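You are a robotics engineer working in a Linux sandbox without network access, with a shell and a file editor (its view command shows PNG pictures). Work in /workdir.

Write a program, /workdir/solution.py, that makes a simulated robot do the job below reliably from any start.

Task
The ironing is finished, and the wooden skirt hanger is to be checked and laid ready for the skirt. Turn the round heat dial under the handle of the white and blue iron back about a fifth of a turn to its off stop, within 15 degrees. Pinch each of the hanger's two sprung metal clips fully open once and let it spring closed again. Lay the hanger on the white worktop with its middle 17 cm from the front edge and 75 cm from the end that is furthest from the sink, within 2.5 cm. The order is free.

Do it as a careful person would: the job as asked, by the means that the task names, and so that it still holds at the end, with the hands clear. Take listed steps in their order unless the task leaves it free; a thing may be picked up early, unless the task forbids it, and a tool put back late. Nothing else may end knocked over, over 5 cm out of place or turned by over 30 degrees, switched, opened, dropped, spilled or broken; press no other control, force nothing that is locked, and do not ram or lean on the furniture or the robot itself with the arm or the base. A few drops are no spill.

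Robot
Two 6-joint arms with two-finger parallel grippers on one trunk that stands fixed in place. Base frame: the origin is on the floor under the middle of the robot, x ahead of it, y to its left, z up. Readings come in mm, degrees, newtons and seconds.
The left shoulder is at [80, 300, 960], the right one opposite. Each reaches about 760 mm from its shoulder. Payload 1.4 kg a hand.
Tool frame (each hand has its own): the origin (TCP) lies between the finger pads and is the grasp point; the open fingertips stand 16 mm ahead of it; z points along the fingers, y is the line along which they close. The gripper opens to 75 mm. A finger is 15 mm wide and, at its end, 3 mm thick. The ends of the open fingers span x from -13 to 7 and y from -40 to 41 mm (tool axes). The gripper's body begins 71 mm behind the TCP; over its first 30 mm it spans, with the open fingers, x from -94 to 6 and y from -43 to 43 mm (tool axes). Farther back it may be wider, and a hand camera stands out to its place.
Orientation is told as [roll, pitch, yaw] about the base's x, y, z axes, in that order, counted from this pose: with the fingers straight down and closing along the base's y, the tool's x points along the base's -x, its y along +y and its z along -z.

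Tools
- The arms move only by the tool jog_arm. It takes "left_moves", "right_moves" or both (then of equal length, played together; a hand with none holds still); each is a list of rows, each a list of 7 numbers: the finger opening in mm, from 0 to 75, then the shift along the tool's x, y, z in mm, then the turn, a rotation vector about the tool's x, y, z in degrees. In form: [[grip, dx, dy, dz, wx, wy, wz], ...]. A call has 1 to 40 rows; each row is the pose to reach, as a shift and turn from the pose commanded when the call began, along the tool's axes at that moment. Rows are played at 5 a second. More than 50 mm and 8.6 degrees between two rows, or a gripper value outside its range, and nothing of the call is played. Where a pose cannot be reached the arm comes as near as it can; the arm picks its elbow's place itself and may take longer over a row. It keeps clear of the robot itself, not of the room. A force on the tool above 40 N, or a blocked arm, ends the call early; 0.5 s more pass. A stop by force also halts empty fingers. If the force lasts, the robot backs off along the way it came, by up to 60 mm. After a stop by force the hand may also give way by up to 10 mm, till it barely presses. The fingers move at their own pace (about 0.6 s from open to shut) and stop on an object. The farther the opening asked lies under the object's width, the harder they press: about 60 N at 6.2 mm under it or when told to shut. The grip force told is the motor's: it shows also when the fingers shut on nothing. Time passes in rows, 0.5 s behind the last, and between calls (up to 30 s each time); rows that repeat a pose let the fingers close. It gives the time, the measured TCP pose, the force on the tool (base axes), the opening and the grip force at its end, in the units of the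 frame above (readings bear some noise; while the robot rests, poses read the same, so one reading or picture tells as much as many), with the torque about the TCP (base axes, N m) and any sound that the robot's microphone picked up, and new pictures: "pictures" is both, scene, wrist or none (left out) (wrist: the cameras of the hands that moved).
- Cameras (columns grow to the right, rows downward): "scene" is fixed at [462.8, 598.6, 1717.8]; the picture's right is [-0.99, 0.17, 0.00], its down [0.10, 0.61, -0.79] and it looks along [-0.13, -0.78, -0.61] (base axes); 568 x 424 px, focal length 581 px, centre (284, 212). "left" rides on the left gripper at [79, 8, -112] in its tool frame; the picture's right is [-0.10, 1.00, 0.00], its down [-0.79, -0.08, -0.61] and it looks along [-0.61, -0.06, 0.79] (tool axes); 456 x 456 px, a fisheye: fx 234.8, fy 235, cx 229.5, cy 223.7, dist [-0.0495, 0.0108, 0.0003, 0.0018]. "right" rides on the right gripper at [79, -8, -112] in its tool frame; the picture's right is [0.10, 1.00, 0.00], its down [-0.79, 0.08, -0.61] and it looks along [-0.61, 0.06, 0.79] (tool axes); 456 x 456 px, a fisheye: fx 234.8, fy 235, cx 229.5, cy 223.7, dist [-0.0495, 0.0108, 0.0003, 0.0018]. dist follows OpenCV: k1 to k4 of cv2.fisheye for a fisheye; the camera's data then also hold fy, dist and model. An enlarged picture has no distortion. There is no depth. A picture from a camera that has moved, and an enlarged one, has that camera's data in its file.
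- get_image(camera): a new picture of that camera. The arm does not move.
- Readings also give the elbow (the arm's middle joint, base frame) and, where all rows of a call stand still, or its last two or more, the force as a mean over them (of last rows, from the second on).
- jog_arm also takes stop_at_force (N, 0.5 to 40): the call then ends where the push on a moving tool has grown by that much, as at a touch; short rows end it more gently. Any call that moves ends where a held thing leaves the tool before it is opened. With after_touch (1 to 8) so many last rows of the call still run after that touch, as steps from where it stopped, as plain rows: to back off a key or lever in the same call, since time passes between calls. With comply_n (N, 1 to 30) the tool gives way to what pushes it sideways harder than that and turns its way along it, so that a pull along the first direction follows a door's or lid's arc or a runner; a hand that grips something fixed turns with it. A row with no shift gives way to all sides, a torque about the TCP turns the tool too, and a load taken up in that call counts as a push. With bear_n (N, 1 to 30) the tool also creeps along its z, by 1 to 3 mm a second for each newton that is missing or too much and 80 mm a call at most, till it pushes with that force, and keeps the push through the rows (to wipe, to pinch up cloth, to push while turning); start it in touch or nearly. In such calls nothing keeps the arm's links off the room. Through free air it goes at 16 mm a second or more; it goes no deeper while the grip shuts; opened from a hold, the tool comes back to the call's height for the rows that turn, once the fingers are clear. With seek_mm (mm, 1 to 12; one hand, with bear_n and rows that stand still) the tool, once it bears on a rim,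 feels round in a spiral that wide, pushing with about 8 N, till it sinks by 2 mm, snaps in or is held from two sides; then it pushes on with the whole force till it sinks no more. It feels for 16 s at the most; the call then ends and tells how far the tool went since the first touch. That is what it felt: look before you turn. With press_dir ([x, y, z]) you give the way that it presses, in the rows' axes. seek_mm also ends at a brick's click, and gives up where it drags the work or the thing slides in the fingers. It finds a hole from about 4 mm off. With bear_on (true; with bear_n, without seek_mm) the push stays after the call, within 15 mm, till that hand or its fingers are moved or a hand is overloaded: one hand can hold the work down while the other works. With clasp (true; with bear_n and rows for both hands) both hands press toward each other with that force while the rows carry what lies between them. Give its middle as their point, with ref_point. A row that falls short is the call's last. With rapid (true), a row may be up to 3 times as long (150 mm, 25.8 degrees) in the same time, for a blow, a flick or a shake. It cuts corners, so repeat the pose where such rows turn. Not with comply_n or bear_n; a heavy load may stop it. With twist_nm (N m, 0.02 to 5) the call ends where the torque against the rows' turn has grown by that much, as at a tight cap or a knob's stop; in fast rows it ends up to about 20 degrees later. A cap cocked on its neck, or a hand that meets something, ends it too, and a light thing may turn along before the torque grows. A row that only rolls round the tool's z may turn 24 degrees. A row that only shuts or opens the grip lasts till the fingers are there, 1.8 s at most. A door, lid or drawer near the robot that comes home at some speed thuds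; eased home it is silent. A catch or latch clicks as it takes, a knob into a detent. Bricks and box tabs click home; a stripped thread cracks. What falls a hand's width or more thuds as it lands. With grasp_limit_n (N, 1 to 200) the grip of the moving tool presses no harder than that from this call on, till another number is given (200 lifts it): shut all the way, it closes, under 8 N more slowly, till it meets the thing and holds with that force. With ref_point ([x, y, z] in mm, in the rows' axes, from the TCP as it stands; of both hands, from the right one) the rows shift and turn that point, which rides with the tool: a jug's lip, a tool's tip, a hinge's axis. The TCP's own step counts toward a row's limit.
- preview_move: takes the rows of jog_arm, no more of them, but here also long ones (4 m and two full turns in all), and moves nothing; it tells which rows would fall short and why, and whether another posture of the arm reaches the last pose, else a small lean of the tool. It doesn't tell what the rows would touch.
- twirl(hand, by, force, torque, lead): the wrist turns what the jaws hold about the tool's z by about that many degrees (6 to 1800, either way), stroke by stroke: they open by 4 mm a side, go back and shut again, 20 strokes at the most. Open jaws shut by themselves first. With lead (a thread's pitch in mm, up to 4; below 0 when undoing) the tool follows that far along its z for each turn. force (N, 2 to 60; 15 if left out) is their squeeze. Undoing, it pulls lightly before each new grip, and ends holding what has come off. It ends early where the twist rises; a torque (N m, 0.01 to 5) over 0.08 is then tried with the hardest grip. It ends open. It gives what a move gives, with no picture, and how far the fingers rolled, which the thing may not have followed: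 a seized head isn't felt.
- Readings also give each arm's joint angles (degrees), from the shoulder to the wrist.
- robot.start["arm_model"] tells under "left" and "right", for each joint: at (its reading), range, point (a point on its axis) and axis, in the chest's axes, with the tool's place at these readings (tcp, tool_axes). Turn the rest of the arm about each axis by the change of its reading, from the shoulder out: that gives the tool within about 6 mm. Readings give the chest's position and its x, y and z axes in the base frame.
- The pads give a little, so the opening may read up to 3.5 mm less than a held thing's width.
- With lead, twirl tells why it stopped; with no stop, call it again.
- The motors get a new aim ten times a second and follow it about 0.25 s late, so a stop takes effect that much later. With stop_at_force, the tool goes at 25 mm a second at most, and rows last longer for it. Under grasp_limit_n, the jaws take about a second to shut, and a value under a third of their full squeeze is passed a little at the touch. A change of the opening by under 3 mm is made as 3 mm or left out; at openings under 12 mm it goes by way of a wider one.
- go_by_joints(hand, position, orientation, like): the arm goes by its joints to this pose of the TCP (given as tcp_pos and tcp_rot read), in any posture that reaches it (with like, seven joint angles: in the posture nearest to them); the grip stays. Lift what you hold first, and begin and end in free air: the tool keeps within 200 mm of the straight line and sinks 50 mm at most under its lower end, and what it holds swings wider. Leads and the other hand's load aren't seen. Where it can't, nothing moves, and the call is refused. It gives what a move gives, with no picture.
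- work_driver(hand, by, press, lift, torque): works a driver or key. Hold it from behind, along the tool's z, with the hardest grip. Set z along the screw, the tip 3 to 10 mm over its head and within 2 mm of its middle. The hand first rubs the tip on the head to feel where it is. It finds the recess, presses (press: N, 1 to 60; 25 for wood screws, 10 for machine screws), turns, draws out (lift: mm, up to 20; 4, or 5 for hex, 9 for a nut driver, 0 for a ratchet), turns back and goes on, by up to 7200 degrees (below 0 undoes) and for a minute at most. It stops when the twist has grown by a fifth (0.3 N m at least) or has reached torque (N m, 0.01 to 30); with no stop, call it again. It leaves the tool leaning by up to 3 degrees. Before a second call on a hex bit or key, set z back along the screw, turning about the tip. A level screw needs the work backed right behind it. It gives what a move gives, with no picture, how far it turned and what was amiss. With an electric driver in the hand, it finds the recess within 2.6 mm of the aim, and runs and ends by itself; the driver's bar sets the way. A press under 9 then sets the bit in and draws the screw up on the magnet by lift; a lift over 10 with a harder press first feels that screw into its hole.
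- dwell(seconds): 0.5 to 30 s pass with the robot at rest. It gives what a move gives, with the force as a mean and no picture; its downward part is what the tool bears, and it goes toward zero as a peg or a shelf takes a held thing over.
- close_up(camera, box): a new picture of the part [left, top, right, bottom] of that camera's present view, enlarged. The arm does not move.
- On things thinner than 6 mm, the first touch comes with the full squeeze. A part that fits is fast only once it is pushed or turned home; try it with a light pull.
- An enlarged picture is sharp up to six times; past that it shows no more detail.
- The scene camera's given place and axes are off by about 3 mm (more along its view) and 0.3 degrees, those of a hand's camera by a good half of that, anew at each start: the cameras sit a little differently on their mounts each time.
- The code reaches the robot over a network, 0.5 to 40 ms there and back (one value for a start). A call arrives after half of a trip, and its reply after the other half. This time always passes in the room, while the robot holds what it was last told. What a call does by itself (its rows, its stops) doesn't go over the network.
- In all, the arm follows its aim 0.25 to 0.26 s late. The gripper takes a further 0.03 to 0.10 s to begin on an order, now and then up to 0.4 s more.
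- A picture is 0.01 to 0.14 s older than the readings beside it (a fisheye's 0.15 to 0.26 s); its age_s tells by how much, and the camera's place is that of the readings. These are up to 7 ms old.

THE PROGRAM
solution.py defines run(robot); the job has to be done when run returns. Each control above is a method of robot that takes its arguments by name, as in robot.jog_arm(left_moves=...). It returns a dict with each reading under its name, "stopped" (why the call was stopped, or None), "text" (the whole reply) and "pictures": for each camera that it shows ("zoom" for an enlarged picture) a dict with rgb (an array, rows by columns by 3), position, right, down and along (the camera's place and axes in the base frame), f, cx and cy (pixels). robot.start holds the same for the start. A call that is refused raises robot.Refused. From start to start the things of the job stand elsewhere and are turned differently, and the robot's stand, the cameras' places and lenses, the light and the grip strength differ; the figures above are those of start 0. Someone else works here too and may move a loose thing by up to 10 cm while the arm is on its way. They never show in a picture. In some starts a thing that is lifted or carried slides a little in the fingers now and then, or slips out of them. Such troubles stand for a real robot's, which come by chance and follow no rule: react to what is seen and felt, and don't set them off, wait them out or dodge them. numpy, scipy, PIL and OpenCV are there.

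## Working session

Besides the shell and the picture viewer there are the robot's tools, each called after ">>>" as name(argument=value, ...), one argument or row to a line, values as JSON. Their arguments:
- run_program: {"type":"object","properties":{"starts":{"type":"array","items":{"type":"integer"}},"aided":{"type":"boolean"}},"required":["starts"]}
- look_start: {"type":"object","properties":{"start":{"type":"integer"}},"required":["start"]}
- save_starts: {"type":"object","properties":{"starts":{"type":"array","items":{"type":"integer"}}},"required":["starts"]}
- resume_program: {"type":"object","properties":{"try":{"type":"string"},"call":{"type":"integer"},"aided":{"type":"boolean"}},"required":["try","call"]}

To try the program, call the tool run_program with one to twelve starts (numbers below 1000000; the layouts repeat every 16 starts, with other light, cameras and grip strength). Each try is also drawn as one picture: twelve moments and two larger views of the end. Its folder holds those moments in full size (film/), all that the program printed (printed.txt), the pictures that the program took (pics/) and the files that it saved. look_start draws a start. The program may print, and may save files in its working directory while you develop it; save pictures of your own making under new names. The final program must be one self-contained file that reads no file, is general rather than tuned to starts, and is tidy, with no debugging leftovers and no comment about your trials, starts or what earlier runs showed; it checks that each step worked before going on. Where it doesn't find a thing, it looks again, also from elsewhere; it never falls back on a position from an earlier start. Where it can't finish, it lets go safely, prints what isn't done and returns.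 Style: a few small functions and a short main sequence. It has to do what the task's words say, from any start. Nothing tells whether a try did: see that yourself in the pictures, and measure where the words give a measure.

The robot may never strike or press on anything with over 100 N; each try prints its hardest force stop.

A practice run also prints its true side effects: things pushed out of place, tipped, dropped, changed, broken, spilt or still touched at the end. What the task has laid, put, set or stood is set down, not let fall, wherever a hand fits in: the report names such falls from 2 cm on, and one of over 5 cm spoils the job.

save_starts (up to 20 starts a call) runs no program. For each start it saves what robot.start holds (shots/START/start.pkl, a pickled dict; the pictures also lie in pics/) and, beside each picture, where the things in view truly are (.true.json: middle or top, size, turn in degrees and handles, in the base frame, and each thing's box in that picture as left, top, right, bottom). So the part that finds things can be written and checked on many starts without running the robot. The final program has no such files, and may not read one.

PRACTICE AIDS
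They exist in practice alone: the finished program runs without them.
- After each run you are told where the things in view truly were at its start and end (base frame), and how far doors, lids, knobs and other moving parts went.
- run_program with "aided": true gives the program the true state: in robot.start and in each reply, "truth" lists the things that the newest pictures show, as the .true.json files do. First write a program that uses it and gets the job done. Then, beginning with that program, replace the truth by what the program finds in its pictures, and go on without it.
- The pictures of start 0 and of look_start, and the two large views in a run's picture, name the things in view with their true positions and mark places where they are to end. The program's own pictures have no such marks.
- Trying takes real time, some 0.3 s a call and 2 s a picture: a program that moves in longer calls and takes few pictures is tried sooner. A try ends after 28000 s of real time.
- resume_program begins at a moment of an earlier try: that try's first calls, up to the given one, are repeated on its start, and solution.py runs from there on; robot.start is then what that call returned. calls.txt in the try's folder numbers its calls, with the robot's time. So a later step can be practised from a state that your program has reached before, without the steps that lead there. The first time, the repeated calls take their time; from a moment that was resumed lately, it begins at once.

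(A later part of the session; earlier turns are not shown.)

>>> run_program(
  starts=[2,15,17,18,31,30],
  aided=true,
)

```text
start 2: the program ran to its end; ended at 57 s after 36 calls; force stops 0; side effects: none; picture: runs/021_start2/film.png
truly, at the start (base frame, mm): steam iron heat dial middle [575.0, -421.0, 1018.0], turned to 70.0 degrees (shut 0.0, open 270.0); skirt hanger left clip middle [576.0, -85.0, 923.0], turned to -0.0 degrees (shut 0.0, open 22.0); skirt hanger right clip middle [356.0, -85.0, 923.0], turned to -0.0 degrees (shut 0.0, open 22.0); skirt hanger middle [466.0, -106.0, 916.0], turned -180.0 degrees; white worktop top [480.0, 0.0, 910.0], turned -180.0 degrees; washer programme dial middle [299.0, 320.0, 754.0], turned to 0.0 degrees (shut 0.0, open 300.0); washer start button middle [305.0, 523.0, 730.0], slid to -0.0 (shut 0.0, open 3.0); washer extra rinse button middle [305.0, 567.0, 730.0], slid to -0.0 (shut 0.0, open 3.0); steam iron middle [569.0, -419.0, 1035.0], turned 160.0 degrees; washer spin speed button middle [305.0, 611.0, 730.0], slid to -0.0 (shut 0.0, open 3.0); steam iron cord middle [621.0, -488.0, 918.0]; detergent drawer middle [367.0, 760.0, 736.0], slid to 0.0 (shut 0.0, open 150.0)
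truly, at the end (base frame, mm): steam iron heat dial middle [576.0, -421.0, 1018.0], turned to 0.1 degrees (shut 0.0, open 270.0); skirt hanger left clip middle [576.0, -85.0, 923.0], turned to -0.0 degrees (shut 0.0, open 22.0); skirt hanger right clip middle [356.0, -85.0, 923.0], turned to -0.0 degrees (shut 0.0, open 22.0); skirt hanger middle [466.0, -106.0, 916.0], turned -180.0 degrees; white worktop top [480.0, 0.0, 910.0], turned -180.0 degrees; boiler mains switch middle [211.0, -537.0, 1101.0], turned to 10.0 degrees (shut -10.0, open 10.0); washer start button middle [305.0, 523.0, 730.0], slid to -0.0 (shut 0.0, open 3.0); steam iron middle [570.0, -418.0, 1035.0], turned 160.0 degrees; washer extra rinse button middle [305.0, 567.0, 730.0], slid to -0.0 (shut 0.0, open 3.0); washer programme dial middle [299.0, 320.0, 754.0], turned to 0.0 degrees (shut 0.0, open 300.0); washer spin speed button middle [305.0, 611.0, 730.0], slid to -0.0 (shut 0.0, open 3.0); steam iron cord middle [622.0, -487.0, 918.0]; detergent drawer middle [367.0, 760.0, 736.0], slid to 0.0 (shut 0.0, open 150.0)
truly, parts that move: steam iron heat dial turns from 0 (shut) to 270 (open) degrees: 70 at the start, 0 to 70 on the way, 0.1 at the end; skirt hanger left clip turns from 0 (shut) to 22 (open) degrees: -0 at the start, -0 to -0 on the way, -0 at the end; skirt hanger right clip turns from 0 (shut) to 22 (open) degrees: -0 at the start, -0 to -0 on the way, -0 at the end; washer programme dial turns from 0 (shut) to 300 (open) degrees: 0 at the start, 0 to 0 on the way, 0 at the end; washer start button slides from 0 (shut) to 3 (open) mm: -0 at the start, -0 to -0 on the way, -0 at the end; washer extra rinse button slides from 0 (shut) to 3 (open) mm: -0 at the start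, -0 to -0 on the way, -0 at the end; washer spin speed button slides from 0 (shut) to 3 (open) mm: -0 at the start, -0 to -0 on the way, -0 at the end; detergent drawer slides from 0 (shut) to 150 (open) mm: 0 at the start, 0 to 0 on the way, 0 at the end

start 15: the program ran to its end; ended at 55 s after 36 calls; force stops 0; side effects: none; picture: runs/021_start15/film.png
truly, at the start (base frame, mm): steam iron heat dial middle [575.0, -421.0, 1018.0], turned to 70.0 degrees (shut 0.0, open 270.0); skirt hanger left clip middle [582.0, -126.0, 923.0], turned to -0.0 degrees (shut 0.0, open 22.0); skirt hanger right clip middle [362.0, -126.0, 923.0], turned to -0.0 degrees (shut 0.0, open 22.0); skirt hanger middle [472.0, -147.0, 916.0], turned -180.0 degrees; white worktop top [480.0, 0.0, 910.0], turned -180.0 degrees; boiler mains switch middle [211.0, -537.0, 1101.0], turned to 10.0 degrees (shut -10.0, open 10.0); washer start button middle [305.0, 523.0, 730.0], slid to -0.0 (shut 0.0, open 3.0); washer programme dial middle [299.0, 320.0, 754.0], turned to 0.0 degrees (shut 0.0, open 300.0); washer extra rinse button middle [305.0, 567.0, 730.0], slid to -0.0 (shut 0.0, open 3.0); steam iron middle [569.0, -419.0, 1035.0], turned 160.0 degrees; washer spin speed button middle [305.0, 611.0, 730.0], slid to -0.0 (shut 0.0, open 3.0); steam iron cord middle [621.0, -488.0, 918.0]; detergent drawer middle [367.0, 760.0, 736.0], slid to 0.0 (shut 0.0, open 150.0)
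truly, at the end (base frame, mm): steam iron heat dial middle [575.0, -421.0, 1018.0], turned to 0.2 degrees (shut 0.0, open 270.0); skirt hanger left clip middle [582.0, -126.0, 923.0], turned to -0.0 degrees (shut 0.0, open 22.0); skirt hanger right clip middle [362.0, -126.0, 923.0], turned to -0.0 degrees (shut 0.0, open 22.0); skirt hanger middle [472.0, -147.0, 916.0], turned -180.0 degrees; white worktop top [480.0, 0.0, 910.0], turned -180.0 degrees; washer start button middle [305.0, 523.0, 730.0], slid to -0.0 (shut 0.0, open 3.0); steam iron middle [569.0, -419.0, 1035.0], turned 160.0 degrees; washer extra rinse button middle [305.0, 567.0, 730.0], slid to -0.0 (shut 0.0, open 3.0); washer spin speed button middle [305.0, 611.0, 730.0], slid to -0.0 (shut 0.0, open 3.0); washer programme dial middle [299.0, 320.0, 754.0], turned to 0.0 degrees (shut 0.0, open 300.0); steam iron cord middle [621.0, -488.0, 918.0]; detergent drawer middle [367.0, 760.0, 736.0], slid to 0.0 (shut 0.0, open 150.0)
truly, parts that move: steam iron heat dial turns from 0 (shut) to 270 (open) degrees: 70 at the start, 0 to 70 on the way, 0.2 at the end; skirt hanger left clip turns from 0 (shut) to 22 (open) degrees: -0 at the start, -0 to -0 on the way, -0 at the end; skirt hanger right clip turns from 0 (shut) to 22 (open) degrees: -0 at the start, -0 to -0 on the way, -0 at the end; boiler mains switch turns from -10 (shut) to 10 (open) degrees: 10 at the start, 10 to 10 on the way, 10 at the end; washer start button slides from 0 (shut) to 3 (open) mm: -0 at the start, -0 to -0 on the way, -0 at the end; washer programme dial turns from 0 (shut) to 300 (open) degrees: 0 at the start, 0 to 0 on the way, 0 at the end; washer extra rinse button slides from 0 (shut) to 3 (open)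 mm: -0 at the start, -0 to -0 on the way, -0 at the end; washer spin speed button slides from 0 (shut) to 3 (open) mm: -0 at the start, -0 to -0 on the way, -0 at the end

start 17: the program ran to its end; ended at 74 s after 50 calls; force stops 0; side effects: none; picture: runs/021_start17/film.png
truly, at the start (base frame, mm): steam iron heat dial middle [625.0, -471.0, 1018.0], turned to 70.0 degrees (shut 0.0, open 270.0); skirt hanger left clip middle [629.0, -260.0, 923.0], turned to -0.0 degrees (shut 0.0, open 22.0); skirt hanger right clip middle [409.0, -260.0, 923.0], turned to -0.0 degrees (shut 0.0, open 22.0); skirt hanger middle [519.0, -281.0, 916.0], turned -180.0 degrees; white worktop top [530.0, -50.0, 910.0], turned -180.0 degrees; washer programme dial middle [349.0, 270.0, 754.0], turned to 0.0 degrees (shut 0.0, open 300.0); washer start button middle [355.0, 473.0, 730.0], slid to -0.0 (shut 0.0, open 3.0); washer extra rinse button middle [355.0, 517.0, 730.0], slid to -0.0 (shut 0.0, open 3.0); washer spin speed button middle [355.0, 561.0, 730.0], slid to -0.0 (shut 0.0, open 3.0); bucket handle middle [399.0, 81.0, 666.0], turned to -0.0 degrees (shut 0.0, open 200.0); steam iron middle [619.0, -469.0, 1035.0], turned 160.0 degrees; steam iron cord middle [671.0, -538.0, 918.0]; bucket middle [452.0, 5.0, 601.0], turned -180.0 degrees; detergent drawer middle [417.0, 710.0, 736.0], slid to 0.0 (shut 0.0, open 150.0)
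truly, at the end (base frame, mm): steam iron heat dial middle [625.0, -471.0, 1018.0], turned to 0.1 degrees (shut 0.0, open 270.0); skirt hanger left clip middle [629.0, -260.0, 923.0], turned to -0.0 degrees (shut 0.0, open 22.0); skirt hanger right clip middle [409.0, -260.0, 923.0], turned to -0.0 degrees (shut 0.0, open 22.0); skirt hanger middle [519.0, -281.0, 916.0], turned -180.0 degrees; white worktop top [530.0, -50.0, 910.0], turned -180.0 degrees; boiler mains switch middle [261.0, -587.0, 1101.0], turned to 10.0 degrees (shut -10.0, open 10.0); washer start button middle [355.0, 473.0, 730.0], slid to -0.0 (shut 0.0, open 3.0); washer extra rinse button middle [355.0, 517.0, 730.0], slid to -0.0 (shut 0.0, open 3.0); washer spin speed button middle [355.0, 561.0, 730.0], slid to -0.0 (shut 0.0, open 3.0); washer programme dial middle [349.0, 270.0, 754.0], turned to 0.0 degrees (shut 0.0, open 300.0); steam iron middle [619.0, -469.0, 1035.0], turned 160.0 degrees; detergent drawer middle [417.0, 710.0, 736.0], slid to 0.0 (shut 0.0, open 150.0); steam iron cord middle [671.0, -538.0, 918.0]
truly, parts that move: steam iron heat dial turns from 0 (shut) to 270 (open) degrees: 70 at the start, -0 to 70 on the way, 0.1 at the end; skirt hanger left clip turns from 0 (shut) to 22 (open) degrees: -0 at the start, -0 to -0 on the way, -0 at the end; skirt hanger right clip turns from 0 (shut) to 22 (open) degrees: -0 at the start, -0 to -0 on the way, -0 at the end; washer programme dial turns from 0 (shut) to 300 (open) degrees: 0 at the start, 0 to 0 on the way, 0 at the end; washer start button slides from 0 (shut) to 3 (open) mm: -0 at the start, -0 to -0 on the way, -0 at the end; washer extra rinse button slides from 0 (shut) to 3 (open) mm: -0 at the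 start, -0 to -0 on the way, -0 at the end; washer spin speed button slides from 0 (shut) to 3 (open) mm: -0 at the start, -0 to -0 on the way, -0 at the end; bucket handle turns from 0 (shut) to 200 (open) degrees: -0 at the start, -0 to -0 on the way, -0 at the end

start 18: the program ran to its end; ended at 53 s after 33 calls; force stops 0; side effects: none; picture: runs/021_start18/film.png
truly, at the start (base frame, mm): steam iron heat dial middle [575.0, -421.0, 1018.0], turned to 70.0 degrees (shut 0.0, open 270.0); skirt hanger left clip middle [576.0, -85.0, 923.0], turned to -0.0 degrees (shut 0.0, open 22.0); skirt hanger right clip middle [356.0, -85.0, 923.0], turned to -0.0 degrees (shut 0.0, open 22.0); skirt hanger middle [466.0, -106.0, 916.0], turned -180.0 degrees; white worktop top [480.0, 0.0, 910.0], turned -180.0 degrees; washer programme dial middle [299.0, 320.0, 754.0], turned to 0.0 degrees (shut 0.0, open 300.0); washer start button middle [305.0, 523.0, 730.0], slid to -0.0 (shut 0.0, open 3.0); washer extra rinse button middle [305.0, 567.0, 730.0], slid to -0.0 (shut 0.0, open 3.0); steam iron middle [569.0, -419.0, 1035.0], turned 160.0 degrees; washer spin speed button middle [305.0, 611.0, 730.0], slid to -0.0 (shut 0.0, open 3.0); steam iron cord middle [621.0, -488.0, 918.0]; detergent drawer middle [367.0, 760.0, 736.0], slid to 0.0 (shut 0.0, open 150.0)
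truly, at the end (base frame, mm): steam iron heat dial middle [575.0, -421.0, 1018.0], turned to 0.3 degrees (shut 0.0, open 270.0); skirt hanger left clip middle [576.0, -85.0, 923.0], turned to -0.0 degrees (shut 0.0, open 22.0); skirt hanger right clip middle [356.0, -85.0, 923.0], turned to -0.0 degrees (shut 0.0, open 22.0); skirt hanger middle [466.0, -106.0, 916.0], turned -180.0 degrees; white worktop top [480.0, 0.0, 910.0], turned -180.0 degrees; washer start button middle [305.0, 523.0, 730.0], slid to -0.0 (shut 0.0, open 3.0); steam iron middle [569.0, -419.0, 1035.0], turned 160.0 degrees; washer extra rinse button middle [305.0, 567.0, 730.0], slid to -0.0 (shut 0.0, open 3.0); washer programme dial middle [299.0, 320.0, 754.0], turned to 0.0 degrees (shut 0.0, open 300.0); washer spin speed button middle [305.0, 611.0, 730.0], slid to -0.0 (shut 0.0, open 3.0); steam iron cord middle [621.0, -488.0, 918.0]; detergent drawer middle [367.0, 760.0, 736.0], slid to 0.0 (shut 0.0, open 150.0)
truly, parts that move: steam iron heat dial turns from 0 (shut) to 270 (open) degrees: 70 at the start, -0 to 70 on the way, 0.3 at the end; skirt hanger left clip turns from 0 (shut) to 22 (open) degrees: -0 at the start, -0 to -0 on the way, -0 at the end; skirt hanger right clip turns from 0 (shut) to 22 (open) degrees: -0 at the start, -0 to -0 on the way, -0 at the end; washer programme dial turns from 0 (shut) to 300 (open) degrees: 0 at the start, 0 to 0 on the way, 0 at the end; washer start button slides from 0 (shut) to 3 (open) mm: -0 at the start, -0 to -0 on the way, -0 at the end; washer extra rinse button slides from 0 (shut) to 3 (open) mm: -0 at the start, -0 to -0 on the way, -0 at the end; washer spin speed button slides from 0 (shut) to 3 (open) mm: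 -0 at the start, -0 to -0 on the way, -0 at the end; detergent drawer slides from 0 (shut) to 150 (open) mm: 0 at the start, 0 to 0 on the way, 0 at the end

start 31: the program ran to its end; ended at 97 s after 70 calls; force stops 0; side effects: none; picture: runs/021_start31/film.png
truly, at the start (base frame, mm): steam iron heat dial middle [575.0, -421.0, 1018.0], turned to 70.0 degrees (shut 0.0, open 270.0); skirt hanger left clip middle [582.0, -126.0, 923.0], turned to -0.0 degrees (shut 0.0, open 22.0); skirt hanger right clip middle [362.0, -126.0, 923.0], turned to -0.0 degrees (shut 0.0, open 22.0); skirt hanger middle [472.0, -147.0, 916.0], turned -180.0 degrees; white worktop top [480.0, 0.0, 910.0], turned -180.0 degrees; washer start button middle [305.0, 523.0, 730.0], slid to -0.0 (shut 0.0, open 3.0); washer programme dial middle [299.0, 320.0, 754.0], turned to 0.0 degrees (shut 0.0, open 300.0); washer extra rinse button middle [305.0, 567.0, 730.0], slid to -0.0 (shut 0.0, open 3.0); steam iron middle [569.0, -419.0, 1035.0], turned 160.0 degrees; washer spin speed button middle [305.0, 611.0, 730.0], slid to -0.0 (shut 0.0, open 3.0); steam iron cord middle [621.0, -488.0, 918.0]; detergent drawer middle [367.0, 760.0, 736.0], slid to 0.0 (shut 0.0, open 150.0)
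truly, at the end (base frame, mm): steam iron heat dial middle [576.0, -421.0, 1018.0], turned to 0.0 degrees (shut 0.0, open 270.0); skirt hanger left clip middle [582.0, -126.0, 923.0], turned to -0.0 degrees (shut 0.0, open 22.0); skirt hanger right clip middle [362.0, -126.0, 923.0], turned to -0.0 degrees (shut 0.0, open 22.0); skirt hanger middle [472.0, -147.0, 916.0], turned -180.0 degrees; white worktop top [480.0, 0.0, 910.0], turned -180.0 degrees; boiler mains switch middle [211.0, -537.0, 1101.0], turned to 10.0 degrees (shut -10.0, open 10.0); washer start button middle [305.0, 523.0, 730.0], slid to -0.0 (shut 0.0, open 3.0); washer extra rinse button middle [305.0, 567.0, 730.0], slid to -0.0 (shut 0.0, open 3.0); steam iron middle [570.0, -418.0, 1035.0], turned 159.0 degrees; washer spin speed button middle [305.0, 611.0, 730.0], slid to -0.0 (shut 0.0, open 3.0); washer programme dial middle [299.0, 320.0, 754.0], turned to 0.0 degrees (shut 0.0, open 300.0); steam iron cord middle [622.0, -487.0, 918.0]; detergent drawer middle [367.0, 760.0, 736.0], slid to 0.0 (shut 0.0, open 150.0)
truly, parts that move: steam iron heat dial turns from 0 (shut) to 270 (open) degrees: 70 at the start, 0 to 70 on the way, 0 at the end; skirt hanger left clip turns from 0 (shut) to 22 (open) degrees: -0 at the start, -0 to -0 on the way, -0 at the end; skirt hanger right clip turns from 0 (shut) to 22 (open) degrees: -0 at the start, -0 to -0 on the way, -0 at the end; washer start button slides from 0 (shut) to 3 (open) mm: -0 at the start, -0 to -0 on the way, -0 at the end; washer programme dial turns from 0 (shut) to 300 (open) degrees: 0 at the start, 0 to 0 on the way, 0 at the end; washer extra rinse button slides from 0 (shut) to 3 (open) mm: -0 at the start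, -0 to -0 on the way, -0 at the end; washer spin speed button slides from 0 (shut) to 3 (open) mm: -0 at the start, -0 to -0 on the way, -0 at the end; detergent drawer slides from 0 (shut) to 150 (open) mm: 0 at the start, 0 to 0 on the way, 0 at the end

start 30: the program ran to its end; ended at 55 s after 38 calls; force stops 0; side effects: none; picture: runs/021_start30/film.png
truly, at the start (base frame, mm): steam iron heat dial middle [575.0, -621.0, 1018.0], turned to 70.0 degrees (shut 0.0, open 270.0); skirt hanger left clip middle [551.0, -194.0, 923.0], turned to -0.0 degrees (shut 0.0, open 22.0); skirt hanger right clip middle [331.0, -194.0, 923.0], turned to -0.0 degrees (shut 0.0, open 22.0); skirt hanger middle [441.0, -215.0, 916.0], turned -180.0 degrees; white worktop top [480.0, -200.0, 910.0], turned -180.0 degrees; washer start button middle [305.0, 323.0, 730.0], slid to -0.0 (shut 0.0, open 3.0); washer extra rinse button middle [305.0, 367.0, 730.0], slid to -0.0 (shut 0.0, open 3.0); washer spin speed button middle [305.0, 411.0, 730.0], slid to -0.0 (shut 0.0, open 3.0); washer programme dial middle [299.0, 120.0, 754.0], turned to 0.0 degrees (shut 0.0, open 300.0); steam iron middle [569.0, -619.0, 1035.0], turned 160.0 degrees; detergent drawer middle [367.0, 560.0, 736.0], slid to 0.0 (shut 0.0, open 150.0); handkerchief middle [718.0, 372.0, 918.0], its own corners [[817.0, 483.0, 919.0], [610.0, 468.0, 918.0], [619.0, 261.0, 918.0], [826.0, 274.0, 918.0]], 100% lying open
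truly, at the end (base frame, mm): steam iron heat dial middle [575.0, -621.0, 1018.0], turned to 0.0 degrees (shut 0.0, open 270.0); skirt hanger left clip middle [551.0, -194.0, 923.0], turned to -0.0 degrees (shut 0.0, open 22.0); skirt hanger right clip middle [331.0, -194.0, 923.0], turned to -0.0 degrees (shut 0.0, open 22.0); skirt hanger middle [441.0, -215.0, 916.0], turned -180.0 degrees; white worktop top [480.0, -200.0, 910.0], turned -180.0 degrees; washer spin speed button middle [305.0, 411.0, 730.0], slid to -0.0 (shut 0.0, open 3.0); washer extra rinse button middle [305.0, 367.0, 730.0], slid to -0.0 (shut 0.0, open 3.0); detergent drawer middle [367.0, 560.0, 736.0], slid to 0.0 (shut 0.0, open 150.0); washer start button middle [305.0, 323.0, 730.0], slid to -0.0 (shut 0.0, open 3.0); bucket handle middle [349.0, -69.0, 666.0], turned to -0.0 degrees (shut 0.0, open 200.0); steam iron middle [569.0, -619.0, 1035.0], turned 160.0 degrees
truly, parts that move: steam iron heat dial turns from 0 (shut) to 270 (open) degrees: 70 at the start, -0 to 70 on the way, 0 at the end; skirt hanger left clip turns from 0 (shut) to 22 (open) degrees: -0 at the start, -0 to -0 on the way, -0 at the end; skirt hanger right clip turns from 0 (shut) to 22 (open) degrees: -0 at the start, -0 to -0 on the way, -0 at the end; washer start button slides from 0 (shut) to 3 (open) mm: -0 at the start, -0 to -0 on the way, -0 at the end; washer extra rinse button slides from 0 (shut) to 3 (open) mm: -0 at the start, -0 to -0 on the way, -0 at the end; washer spin speed button slides from 0 (shut) to 3 (open) mm: -0 at the start, -0 to -0 on the way, -0 at the end; washer programme dial turns from 0 (shut) to 300 (open) degrees: 0 at the start, 0 to 0 on the way, 0 at the end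; detergent drawer slides from 0 (shut) to 150 (open) mm: 0 at the start, 0 to 0 on the way, 0 at the end
```

```bash
cd /workdir; for s in 2 15 17 18 31 30; do echo $s; grep '^nib\|^stroke\|click\|read' runs/021_start$s/dbg.txt | tail -n +4 | sed 's/ dial.*ang/ ang/; s/ res.*true/ true/; s/ \[5.*//; s/ \[6[0-9][0-9].*//; s/  */ /g; s/ F \[.*//' | cut -c1-60 | paste - - - ; done
```

```text
2
nib [ -9.3 -12.4 4.9] ang 70.6 n 35 true 69.9	read [-17.8 2.4 3.4] lag [-3. -5.4 0.1]	nib [-16.5 7.3 4.3] ang 69.9 n 48 true 69.9
read [-1.2 -1. -0.3] lag [-3.2 -4.5 0.2]	nib [ 0.1 -2. -3.4] ang 68.2 n 35 true 69.9	read [-0.8 -1.3 -1. ] lag [-1.2 -5.9 -2.2]
nib [ 1.4 -0.4 1.2] ang 68.9 n 32 true 69.9	TEXT ['heard: click']	stroke end [-21.4 -22.3 3.8] lag [-0.6 10.6 -0.2]
nib [-49.3 35.2 13.2] ang -2.0 n 64 true 0.1		
15
nib [-10.9 -10.5 -2. ] ang 69.8 n 36 true 70.0	read [-17.8 7.4 2.8] lag [-2.5 -4.1 0.2]	nib [-17.3 5.9 3.7] ang 69.5 n 50 true 70.0
read [ 1.4 -1.7 0.1] lag [-1.1 -6.1 -0. ]	nib [ 1.6 -3.2 -2.1] ang 68.4 n 32 true 70.0	read [-0.8 -2.1 -1. ] lag [-0.3 -7.2 -2.1]
nib [ 1.8 -1.7 -0.4] ang 68.9 n 31 true 70.0	TEXT ['heard: click']	stroke end [-17.7 -25.9 3.2] lag [-1. 8.4 -0.3]
nib [-50.2 34.4 11.6] ang -2.0 n 66 true 0.2		
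17
nib [-10.3 -12. 3.6] ang 70.4 n 38 true 70.0	read [-17.6 4.7 2.6] lag [-2.5 -6.4 0.2]	nib [-17.2 3.9 3.1] ang 69.4 n 50 true 70.0
read [-0.8 -0.9 -0.8] lag [-2.9 -6. -0.3]	nib [-0.5 -1.4 -2.8] ang 68.3 n 38 true 70.0	read [-0.4 -0.5 0.5] lag [-0.7 -6.4 -0.5]
nib [ 1.8 -0.2 0.9] ang 68.4 n 37 true 70.0	stroke end [-18.5 -24.3 5.2] lag [ 0.2 9.9 -0.7]	nib [-49.3 36.6 11.8] ang 69.6 n 64 true 70.0
read [-17.5 4.5 2.8] lag [-2.3 -6.9 0.3]	nib [-21. 4.2 3.3] ang 69.5 n 50 true 70.0	read [-1.1 -1.3 -0.4] lag [-3.1 -6.8 0.1]
nib [-0.4 -2.1 -3.2] ang 68.0 n 37 true 70.0	read [-0.4 0.7 -0.9] lag [-0.2 -5.7 -1.6]	nib [ 1.4 0.9 -0.2] ang 68.3 n 38 true 70.0
TEXT ['heard: click']	stroke end [-13. -3.3 6.7] lag [ 4.9 44.8 0.5]	nib [-55.1 36. 12. ] ang -2.5 n 69 true 0.1
18
nib [ -9.4 -12.1 4.1] ang 70.8 n 34 true 70.0	read [-18. 3.4 3.1] lag [-3.3 -4.4 0. ]	nib [-18.2 8.6 2.4] ang 69.5 n 47 true 70.0
read [-1.1 -3.2 -0.6] lag [-3.2 -6.2 0.1]	nib [ 0.4 -2. -0.7] ang 69.3 n 28 true 70.0	TEXT ['heard: click']
stroke end [-16.7 2.3 6.1] lag [ 4.1 34.4 3.1]	nib [-50.6 37.2 11.6] ang -1.9 n 66 true 0.3	
31
nib [ -9.9 -11.7 4.4] ang 69.9 n 35 true 70.0	read [-17. 7.6 2.8] lag [-1.2 -4.3 0.5]	nib [-16.4 6.6 6.4] ang 69.6 n 48 true 70.0
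read [-1.4 -1. -0.3] lag [-3. -5.5 0. ]	nib [-1.1 -2.1 -3.6] ang 68.5 n 34 true 70.0	read [-1.1 -2.4 0.5] lag [-1.1 -7.7 -0.4]
nib [ 1.4 -2.2 1. ] ang 68.9 n 29 true 70.0	stroke end [-16.9 -26. 7.8] lag [-0.4 8.1 -1. ]	nib [-49.4 36.6 12.6] ang 69.5 n 65 true 70.0
read [-16.9 7.4 2.4] lag [-1.8 -4.8 0.3]	nib [-20.7 6.3 5. ] ang 69.6 n 51 true 70.0	read [ 0.1 0.8 -0.5] lag [-1.9 -4.7 0.1]
nib [ 0.4 -0.4 -2. ] ang 68.7 n 36 true 70.0	read [-1.3 0.9 -0.9] lag [-1. -4.3 -1.7]	nib [ 1.3 0.8 -2.1] ang 68.6 n 37 true 70.0
read [ 1. -1. -0.6] lag [ 0.9 -5.8 -1.7]	nib [ 1.7 -1.7 -2. ] ang 68.2 n 33 true 70.0	stroke end [-18.4 -41.8 8.9] lag [-1.7 7.8 -1.5]
nib [-55. 36. 12.2] ang 69.7 n 67 true 70.0	read [-17.7 5.2 3.5] lag [-2.4 -6.6 0.7]	nib [-21. 4. 4.8] ang 69.6 n 49 true 70.0
read [-0.5 -0.2 -0.2] lag [-2.5 -5.7 -0.2]	nib [-0. -1.2 -1.9] ang 68.6 n 34 true 70.0	read [-1.3 -0.6 -0.8] lag [-1.1 -6.6 -2. ]
nib [ 1. -1. -1.6] ang 68.9 n 32 true 70.0	read [ 0.5 -1. -0.6] lag [ 0.2 -6.8 -2. ]	nib [ 1. -0.8 0.4] ang 68.9 n 31 true 70.0
TEXT ['heard: click']	stroke end [-18.1 -41.1 8.8] lag [-1.8 7.3 0. ]	nib [-53.5 33.8 13. ] ang -2.4 n 66 true 0.0
30
nib [ -9.2 -16.4 1.7] ang 70.0 n 33 true 70.0	read [-18.2 3.6 3.2] lag [-2.6 -8.6 0.7]	nib [-17.9 3.7 3.6] ang 69.9 n 46 true 70.0
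read [-0.4 0.6 -1.1] lag [-2. 6.8 -0.7]	nib [-0.1 0.8 -2.1] ang 69.0 n 38 true 70.0	read [-0.8 -0.1 -0.8] lag [-0.1 5. -1.3]
nib [ 0.6 -0.4 -1.6] ang 68.7 n 35 true 70.0	read [ 0.6 1.7 -0.7] lag [ 0.8 6.9 -1.6]	nib [1.8 2.1 0.3] ang 68.9 n 36 true 70.0
TEXT ['heard: click']	stroke end [-17.7 1.4 2.4] lag [ 4.4 35.4 -2.3]	nib [-52.2 30.7 12.7] ang -2.1 n 67 true 0.0
```

```bash
cd /workdir && wc -l src/*.py
```

```text
   45 src/05_dbg.py
  100 src/10_base.py
  133 src/20_arm.py
   32 src/30_iron.py
  140 src/32_dial.py
   95 src/40_hanger.py
   32 src/42_top.py
  102 src/45_carry.py
  132 src/50_job.py
  811 total
```

```bash
cd /workdir && cat src/00* src/05* src/10* src/20* 2>/dev/null
```

```text
import pickle as _pk, numpy as _np
_np.set_printoptions(precision=1,suppress=True,linewidth=170)
import builtins as _b
def print(*a):
    with open('dbg.txt','a') as f: _b.print(*a,file=f)
    if str(a[0]).startswith(('Trouble','NOT')): _b.print(*a)
class DBG:
    verbose=False
    @staticmethod
    def reply(arm,o):
        DBG.last=o
        ex=[t for t in o['text'].split('\n') if not t.startswith(('time_s','left_','right_','chest','right joints','left joints'))]
        if ex: print('TEXT',ex)
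    @staticmethod
    def settle(arm,pos,rot):
        if DBG.verbose: print('   err',arm.pos-pos,'%.1f'%_np.linalg.norm(arm.pos-pos),'dq',_np.array2string(arm.q-arm.goal(pos,rot,arm.q),precision=2),'bias',_np.array2string(arm.bias,precision=2))
    @staticmethod
    def save(name,obj): _pk.dump(obj,open(name+'.pkl','wb'))
def truth(o): return {t['name']:t for t in o['truth']}
def _dial(arm,dial,iron,angle,start=0):
    o=DBG.last; t=''
    if 'truth' in o and 'steam iron heat dial' in truth(o): T=truth(o)['steam iron heat dial']; t='true %s %s'%(T['now'],T['pivot'])
    print('nib',(arm.pos+arm.rot@NIB-dial)@iron-start,'dial',dial.round(),'werr',turn_of(iron@iron_axes(-110).T).round(),'ang',angle and round(angle,1),'n',len(DBG.fit[0]),'res %.1f'%abs(DBG.fit[1][:6]).max(),t)
DBG.stroke=lambda arm,dial,iron: print('stroke end',(arm.pos+arm.rot@NIB-dial)@iron,'lag',(arm.pos-arm.pose(arm.aim)[0])@iron,'F',DBG.last['right_ft_force']@iron)
DBG.dial=_dial
def _th():
    t=DBG.last.get('truth') and truth(DBG.last).get('skirt hanger')
    return (t['centre'],t['yaw'],t['tilt']) if t else ''
def _bar(arm,bar,hanger):
    print(arm.side,'bar',DBG.scores[-1:],bar and (bar[0]-hanger[0])[:2],bar and turn_of(bar[1]@hanger[1].T)[2].round(1))
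DBG.bar=_bar
def _at(arm,pos,name):
    print(arm.side,name,'err',arm.pos-pos,'lag',arm.pos-arm.pose(arm.aim)[0],'F',DBG.last[arm.side+'_ft_force'],'w',arm.width,'t',DBG.last['time_s'],_th())
DBG.at=_at
DBG.scores=[]
DBG.held=lambda d,s: print(' held',d,'%.1f'%_np.degrees(s))
def _pinch(arm,h,clip,deeper,k):
    t=''
    if 'truth' in DBG.last:
        T=truth(arm.robot.get_image(camera='right')); t=T.get('skirt hanger %s clip'%('right' if clip>0 else 'left'))
        t=t and (t['now'],(t['pivot']-h[0])@h[1]-[110*clip,-10,8])
    print(' pinch',clip,deeper,'err',(arm.pos-pinch_pose(h,clip,-deeper)[0])@h[1],'lag',arm.pos-arm.pose(arm.aim)[0],'w',arm.width,t)
DBG.pinch=_pinch
DBG.say=print
DBG.worktop=lambda w: print('goal',w[0]+141*w[1]+750*w[2],'yaw %.2f'%_np.degrees(w[1][1]),_np.array(DBG.top))
from contextlib import suppress

import cv2
import numpy as np
from scipy.ndimage import gaussian_filter1d, map_coordinates
from scipy.optimize import least_squares
from scipy.spatial.transform import Rotation

X, Y, Z = np.eye(3)
TOP = 910.0                                 # height of the worktop


class Trouble(Exception):
    """A step did not work."""


# ---------------------------------------------------------------- geometry

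def unit(v):
    return np.asarray(v, float) / np.linalg.norm(v)


def spin(vector):
    """Rotation matrix of a rotation vector in degrees."""
    return Rotation.from_rotvec(np.asarray(vector, float), degrees=True).as_matrix()


def turn_of(matrix):
    return Rotation.from_matrix(matrix).as_rotvec(degrees=True)


def project(pic, points):
    """Pixels at which a picture shows points of the base frame."""
    d = np.asarray(points, float) - pic["position"]
    x, y, z = d @ pic["right"], d @ pic["down"], d @ pic["along"]
    if pic.get("model") == "fisheye":
        r = np.hypot(x, y) + 1e-9
        t = np.arctan2(r, z)
        scale = t * np.polyval([*pic["dist"][::-1], 1], t * t) / r
    else:
        scale = 1 / np.maximum(z, 1e-3)
    return np.stack([pic["cx"] + pic["f"] * x * scale, pic["cy"] + pic.get("fy", pic["f"]) * y * scale], -1)


def rays(pic, pixels):
    """Unit lines of sight through pixels."""
    xy = (np.asarray(pixels, float) - [pic["cx"], pic["cy"]]) / [pic["f"], pic.get("fy", pic["f"])]
    z = np.ones_like(xy[..., :1])
    if pic.get("model") == "fisheye":
        r = t = np.linalg.norm(xy, axis=-1, keepdims=True) + 1e-9
        for _ in range(8):
            t = r / np.polyval([*pic["dist"][::-1], 1], t * t)
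        xy, z = xy * np.sin(t) / r, np.cos(t)
    d = xy[..., :1] * pic["right"] + xy[..., 1:] * pic["down"] + z * pic["along"]
    return d / np.linalg.norm(d, axis=-1, keepdims=True)


def on_plane(pic, pixels, point, normal=Z):
    """Where the lines of sight through pixels meet a plane."""
    d = rays(pic, pixels)
    return pic["position"] + d * ((point - pic["position"]) @ normal / (d @ normal))[..., None]


def crossing(sights, guess):
    """The point on the last of some lines of sight that best fits the others and, much less so, a guess."""
    eye, way = sights[-1]
    slants = [(np.cross(w, way), np.cross(w, e - eye)) for e, w in sights] + [(0.1 * way, 0.1 * (guess - eye))]
    return eye + way * sum(a @ b for a, b in slants) / sum(a @ a for a, _ in slants)


def sample(image, pixels):
    return map_coordinates(image, [pixels[..., 1], pixels[..., 0]], order=1, cval=0.0)


def blobs(mask, least):
    """The pixels of each connected part of a mask, the largest part first."""
    _, labels, stats, _ = cv2.connectedComponentsWithStats(mask.astype(np.uint8))
    order = 1 + np.argsort(-stats[1:, 4])
    return [np.argwhere(labels == k)[:, ::-1].astype(float) for k in order if stats[k, 4] >= least]


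def channels(pic, blur=0.7):
    return cv2.GaussianBlur(pic["rgb"].astype(np.float32), (0, 0), blur).transpose(2, 0, 1)


def enlarge(robot, camera, pic, points):
    """A new, enlarged picture of the given points."""
    height, width = pic["rgb"].shape[:2]
    size = np.array([width, height])
    pixels = project(pic, points)
    half = size * np.clip((np.ptp(pixels, axis=0) / size).max(), 1 / 6, 0.9) / 2
    middle = np.clip((pixels.min(0) + pixels.max(0)) / 2, half, size - half)
    box = [int(v) for v in (*(middle - half), *(middle + half))]
    return robot.close_up(camera=camera, box=box)["pictures"]["zoom"]


def picture(robot, camera):
    return robot.get_image(camera=camera)["pictures"][camera]


# -------------------------------------------------------------------- arms

JOINTS = [0, 1, 3, 4, 5, 6]                 # the third reading is a joint that these arms lack
STICTION = np.array([0.16, 0.58, 0.28, 0.25, 0.23, 0.15])     # degrees by which a moving joint trails
FOLDED = np.array([0, 4, 90, 85, 90, 0.0])  # joint angles that hold a hand above and before the worktop's edge
ASIDE = {"left": np.array([-50, 4, 90, 85, 90, 0.0]), "right": np.array([-15, 2, 30, 85, 90, 0.0])}


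class Arm:
    """One arm: its kinematics, and moves that allow for the friction in its joints."""

    def __init__(self, robot, side):
        model, chest = robot.start["arm_model"][side], np.array(robot.start["chest position"])
        self.robot, self.side, self.grip = robot, side, 75.0
        self.zero, self.range, self.axes = (np.array(model[k])[JOINTS] for k in ("at", "range", "axis"))
        self.points = np.array(model["point"])[JOINTS] + chest
        self.home = np.array(model["tcp"]) + chest, spin(turn_of(np.array(model["tool_axes"]).T))
        self.read(robot.start)
        self.aim, self.bias, self.heard_thud = self.q.copy(), np.zeros(6), False

    def read(self, reply):
        self.pos = np.array(reply[f"{self.side}_tcp_pos"])
        angles = reply[f"{self.side}_tcp_rot"]
        self.rot = Rotation.from_euler("xyz", angles, degrees=True).as_matrix() * [-1, 1, -1]
        self.width = reply[f"{self.side}_grip_width"]
        self.q = self.solve(self.pos, self.rot, np.array(reply[f"{self.side}_joint angles"])[JOINTS])[0]

    def pose(self, q):
        """Position and axes of the tool at these joint angles, and the Jacobian there."""
        rot, shift, points, axes = np.eye(3), np.zeros(3), [], []
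        for point, axis, step in zip(self.points, self.axes, spin(self.axes * (q - self.zero)[:, None])):
            points.append(rot @ point + shift)
            axes.append(rot @ axis)
            shift, rot = shift + rot @ (point - step @ point), rot @ step
        pos = rot @ self.home[0] + shift
        return pos, rot @ self.home[1], np.vstack([np.radians(np.cross(axes, pos - points).T), np.transpose(axes)])

    def solve(self, pos, rot, q=(0, 40, 90, 20, 90, 0)):
        """Joint angles for a pose, and whether they reach it."""
        q = np.array(q, float)
        for _ in range(40):
            here, axes, jacobian = self.pose(q)
            error = np.r_[pos - here, turn_of(rot @ axes.T)]
            if np.linalg.norm(error) < 0.01:
                break
            step = np.linalg.solve(jacobian.T @ jacobian + 1e-3 * np.eye(6), jacobian.T @ error)
            q = np.clip(q + step / max(1, abs(step).max() / 20), *self.range.T)
        return q, np.linalg.norm(error) < 0.5

    def slack(self, pos, rot):
        """Degrees left to the nearest joint limit at a pose, or -1 out of reach."""
        q, reached = self.solve(pos, rot)
        return abs(self.range - q[:, None]).min() if reached else -1

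    def send(self, aims):
        """Play joint aims as rows."""
        for first in range(0, len(aims), 40):
            part = aims[first:first + 40]
            pos, rot, _ = self.pose(self.aim)
            rows = [[self.grip, *(rot.T @ (p - pos)).tolist(), *turn_of(rot.T @ r).tolist()]
                    for p, r, _ in map(self.pose, part)]
            reply = self.robot.jog_arm(**{f"{self.side}_moves": rows})
            self.read(reply)
            self.aim, self.heard_thud = part[-1], "thud" in reply["text"]
            DBG.reply(self, reply)
            if reply["stopped"]:
                self.aim, self.bias = self.q.copy(), np.zeros(6)
                raise Trouble(f"the {self.side} arm {reply['stopped']}")

    def follow(self, path, touching=False):
        """Go through joint angles, leading each joint by what it trails. In free air, learn from the miss."""
        lead, last, aims = np.clip(self.aim - self.q - self.bias, -STICTION, STICTION), self.q, []
        for q in path:
            moving = abs(q - last) > 0.04
            lead = np.where(moving, np.sign(q - last) * STICTION, lead)
            last = np.where(moving, q, last)
            aims.append(np.clip(last + lead + self.bias, *(self.range + [0.3, -0.3]).T))
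        relax = np.linspace(self.aim, aims[0], 2 + int(self.gap(self.aim, aims[0]) / 20))[1:-1]
        self.send([*relax, *aims, aims[-1]])
        if not touching:
            if self.gap(self.q, last) > 30:
                raise Trouble(f"the {self.side} arm was held up")
            self.bias = np.clip(self.bias + 0.3 * (last - self.q), -2, 2)

    def gap(self, a, b):
        """How far apart the tool is at two sets of joint angles, a degree of turn counting as 5 mm."""
        (p, r, _), (q, s, _) = self.pose(a), self.pose(b)
        return max(np.linalg.norm(p - q), 5 * np.linalg.norm(turn_of(r @ s.T)))

    def goal(self, pos, rot, near=None):
        q, reached = self.solve(pos, rot) if near is None else self.solve(pos, rot, near)
        if not reached:
            raise Trouble(f"a pose is out of the {self.side} arm's reach")
        return q

    def swing(self, q):
        """Go to joint angles by turning all joints evenly."""
        path = np.linspace(self.q, q, 21)
        self.follow(self.q + (q - self.q) * eased(20 * max(map(self.gap, path, path[1:])) / 25)[:, None])

    def travel(self, q):
        """Go to joint angles the safe way: fold up, turn the shoulder, reach out."""
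        for via in (np.r_[self.q[0], FOLDED[1:]], np.r_[q[0], FOLDED[1:]], q):
            if abs(via - self.q).max() > 3 and abs(q - self.q).max() > 3:
                self.swing(via)

    def slide(self, places, rot=None, step=15, touching=False):
        """Go through one or more places along straight lines, by about `step` mm a row."""
        turn = np.zeros(3) if rot is None else turn_of(rot @ self.rot.T)
        path, start = [self.q], self.pos
        for end in np.atleast_2d(places):
            for t in eased(max(np.linalg.norm(end - start) / step, np.linalg.norm(turn) / min(4, step))):
                path.append(self.goal(start + t * (end - start), spin((t - 1) * turn) @ (self.rot if rot is None else rot), path[-1]))
            start, turn = end, np.zeros(3)
        self.follow(path[1:], touching)

    def fingers(self, opening):
        """Open or shut the fingers with the arm at rest; gives their measured opening."""
        self.grip = float(opening)
        self.send([self.aim] * 4)
        return self.width

    def holding(self):
        return self.grip == 0 and 11 < self.width < 20


def eased(rows):
    """Fractions of a move, row by row, that begin and end slowly."""
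    rows = int(np.ceil(rows))
    steps = np.r_[0.5, np.ones(max(rows - 1, 0)), 0.6, 0.3]
    return np.cumsum(steps) / steps.sum()
```

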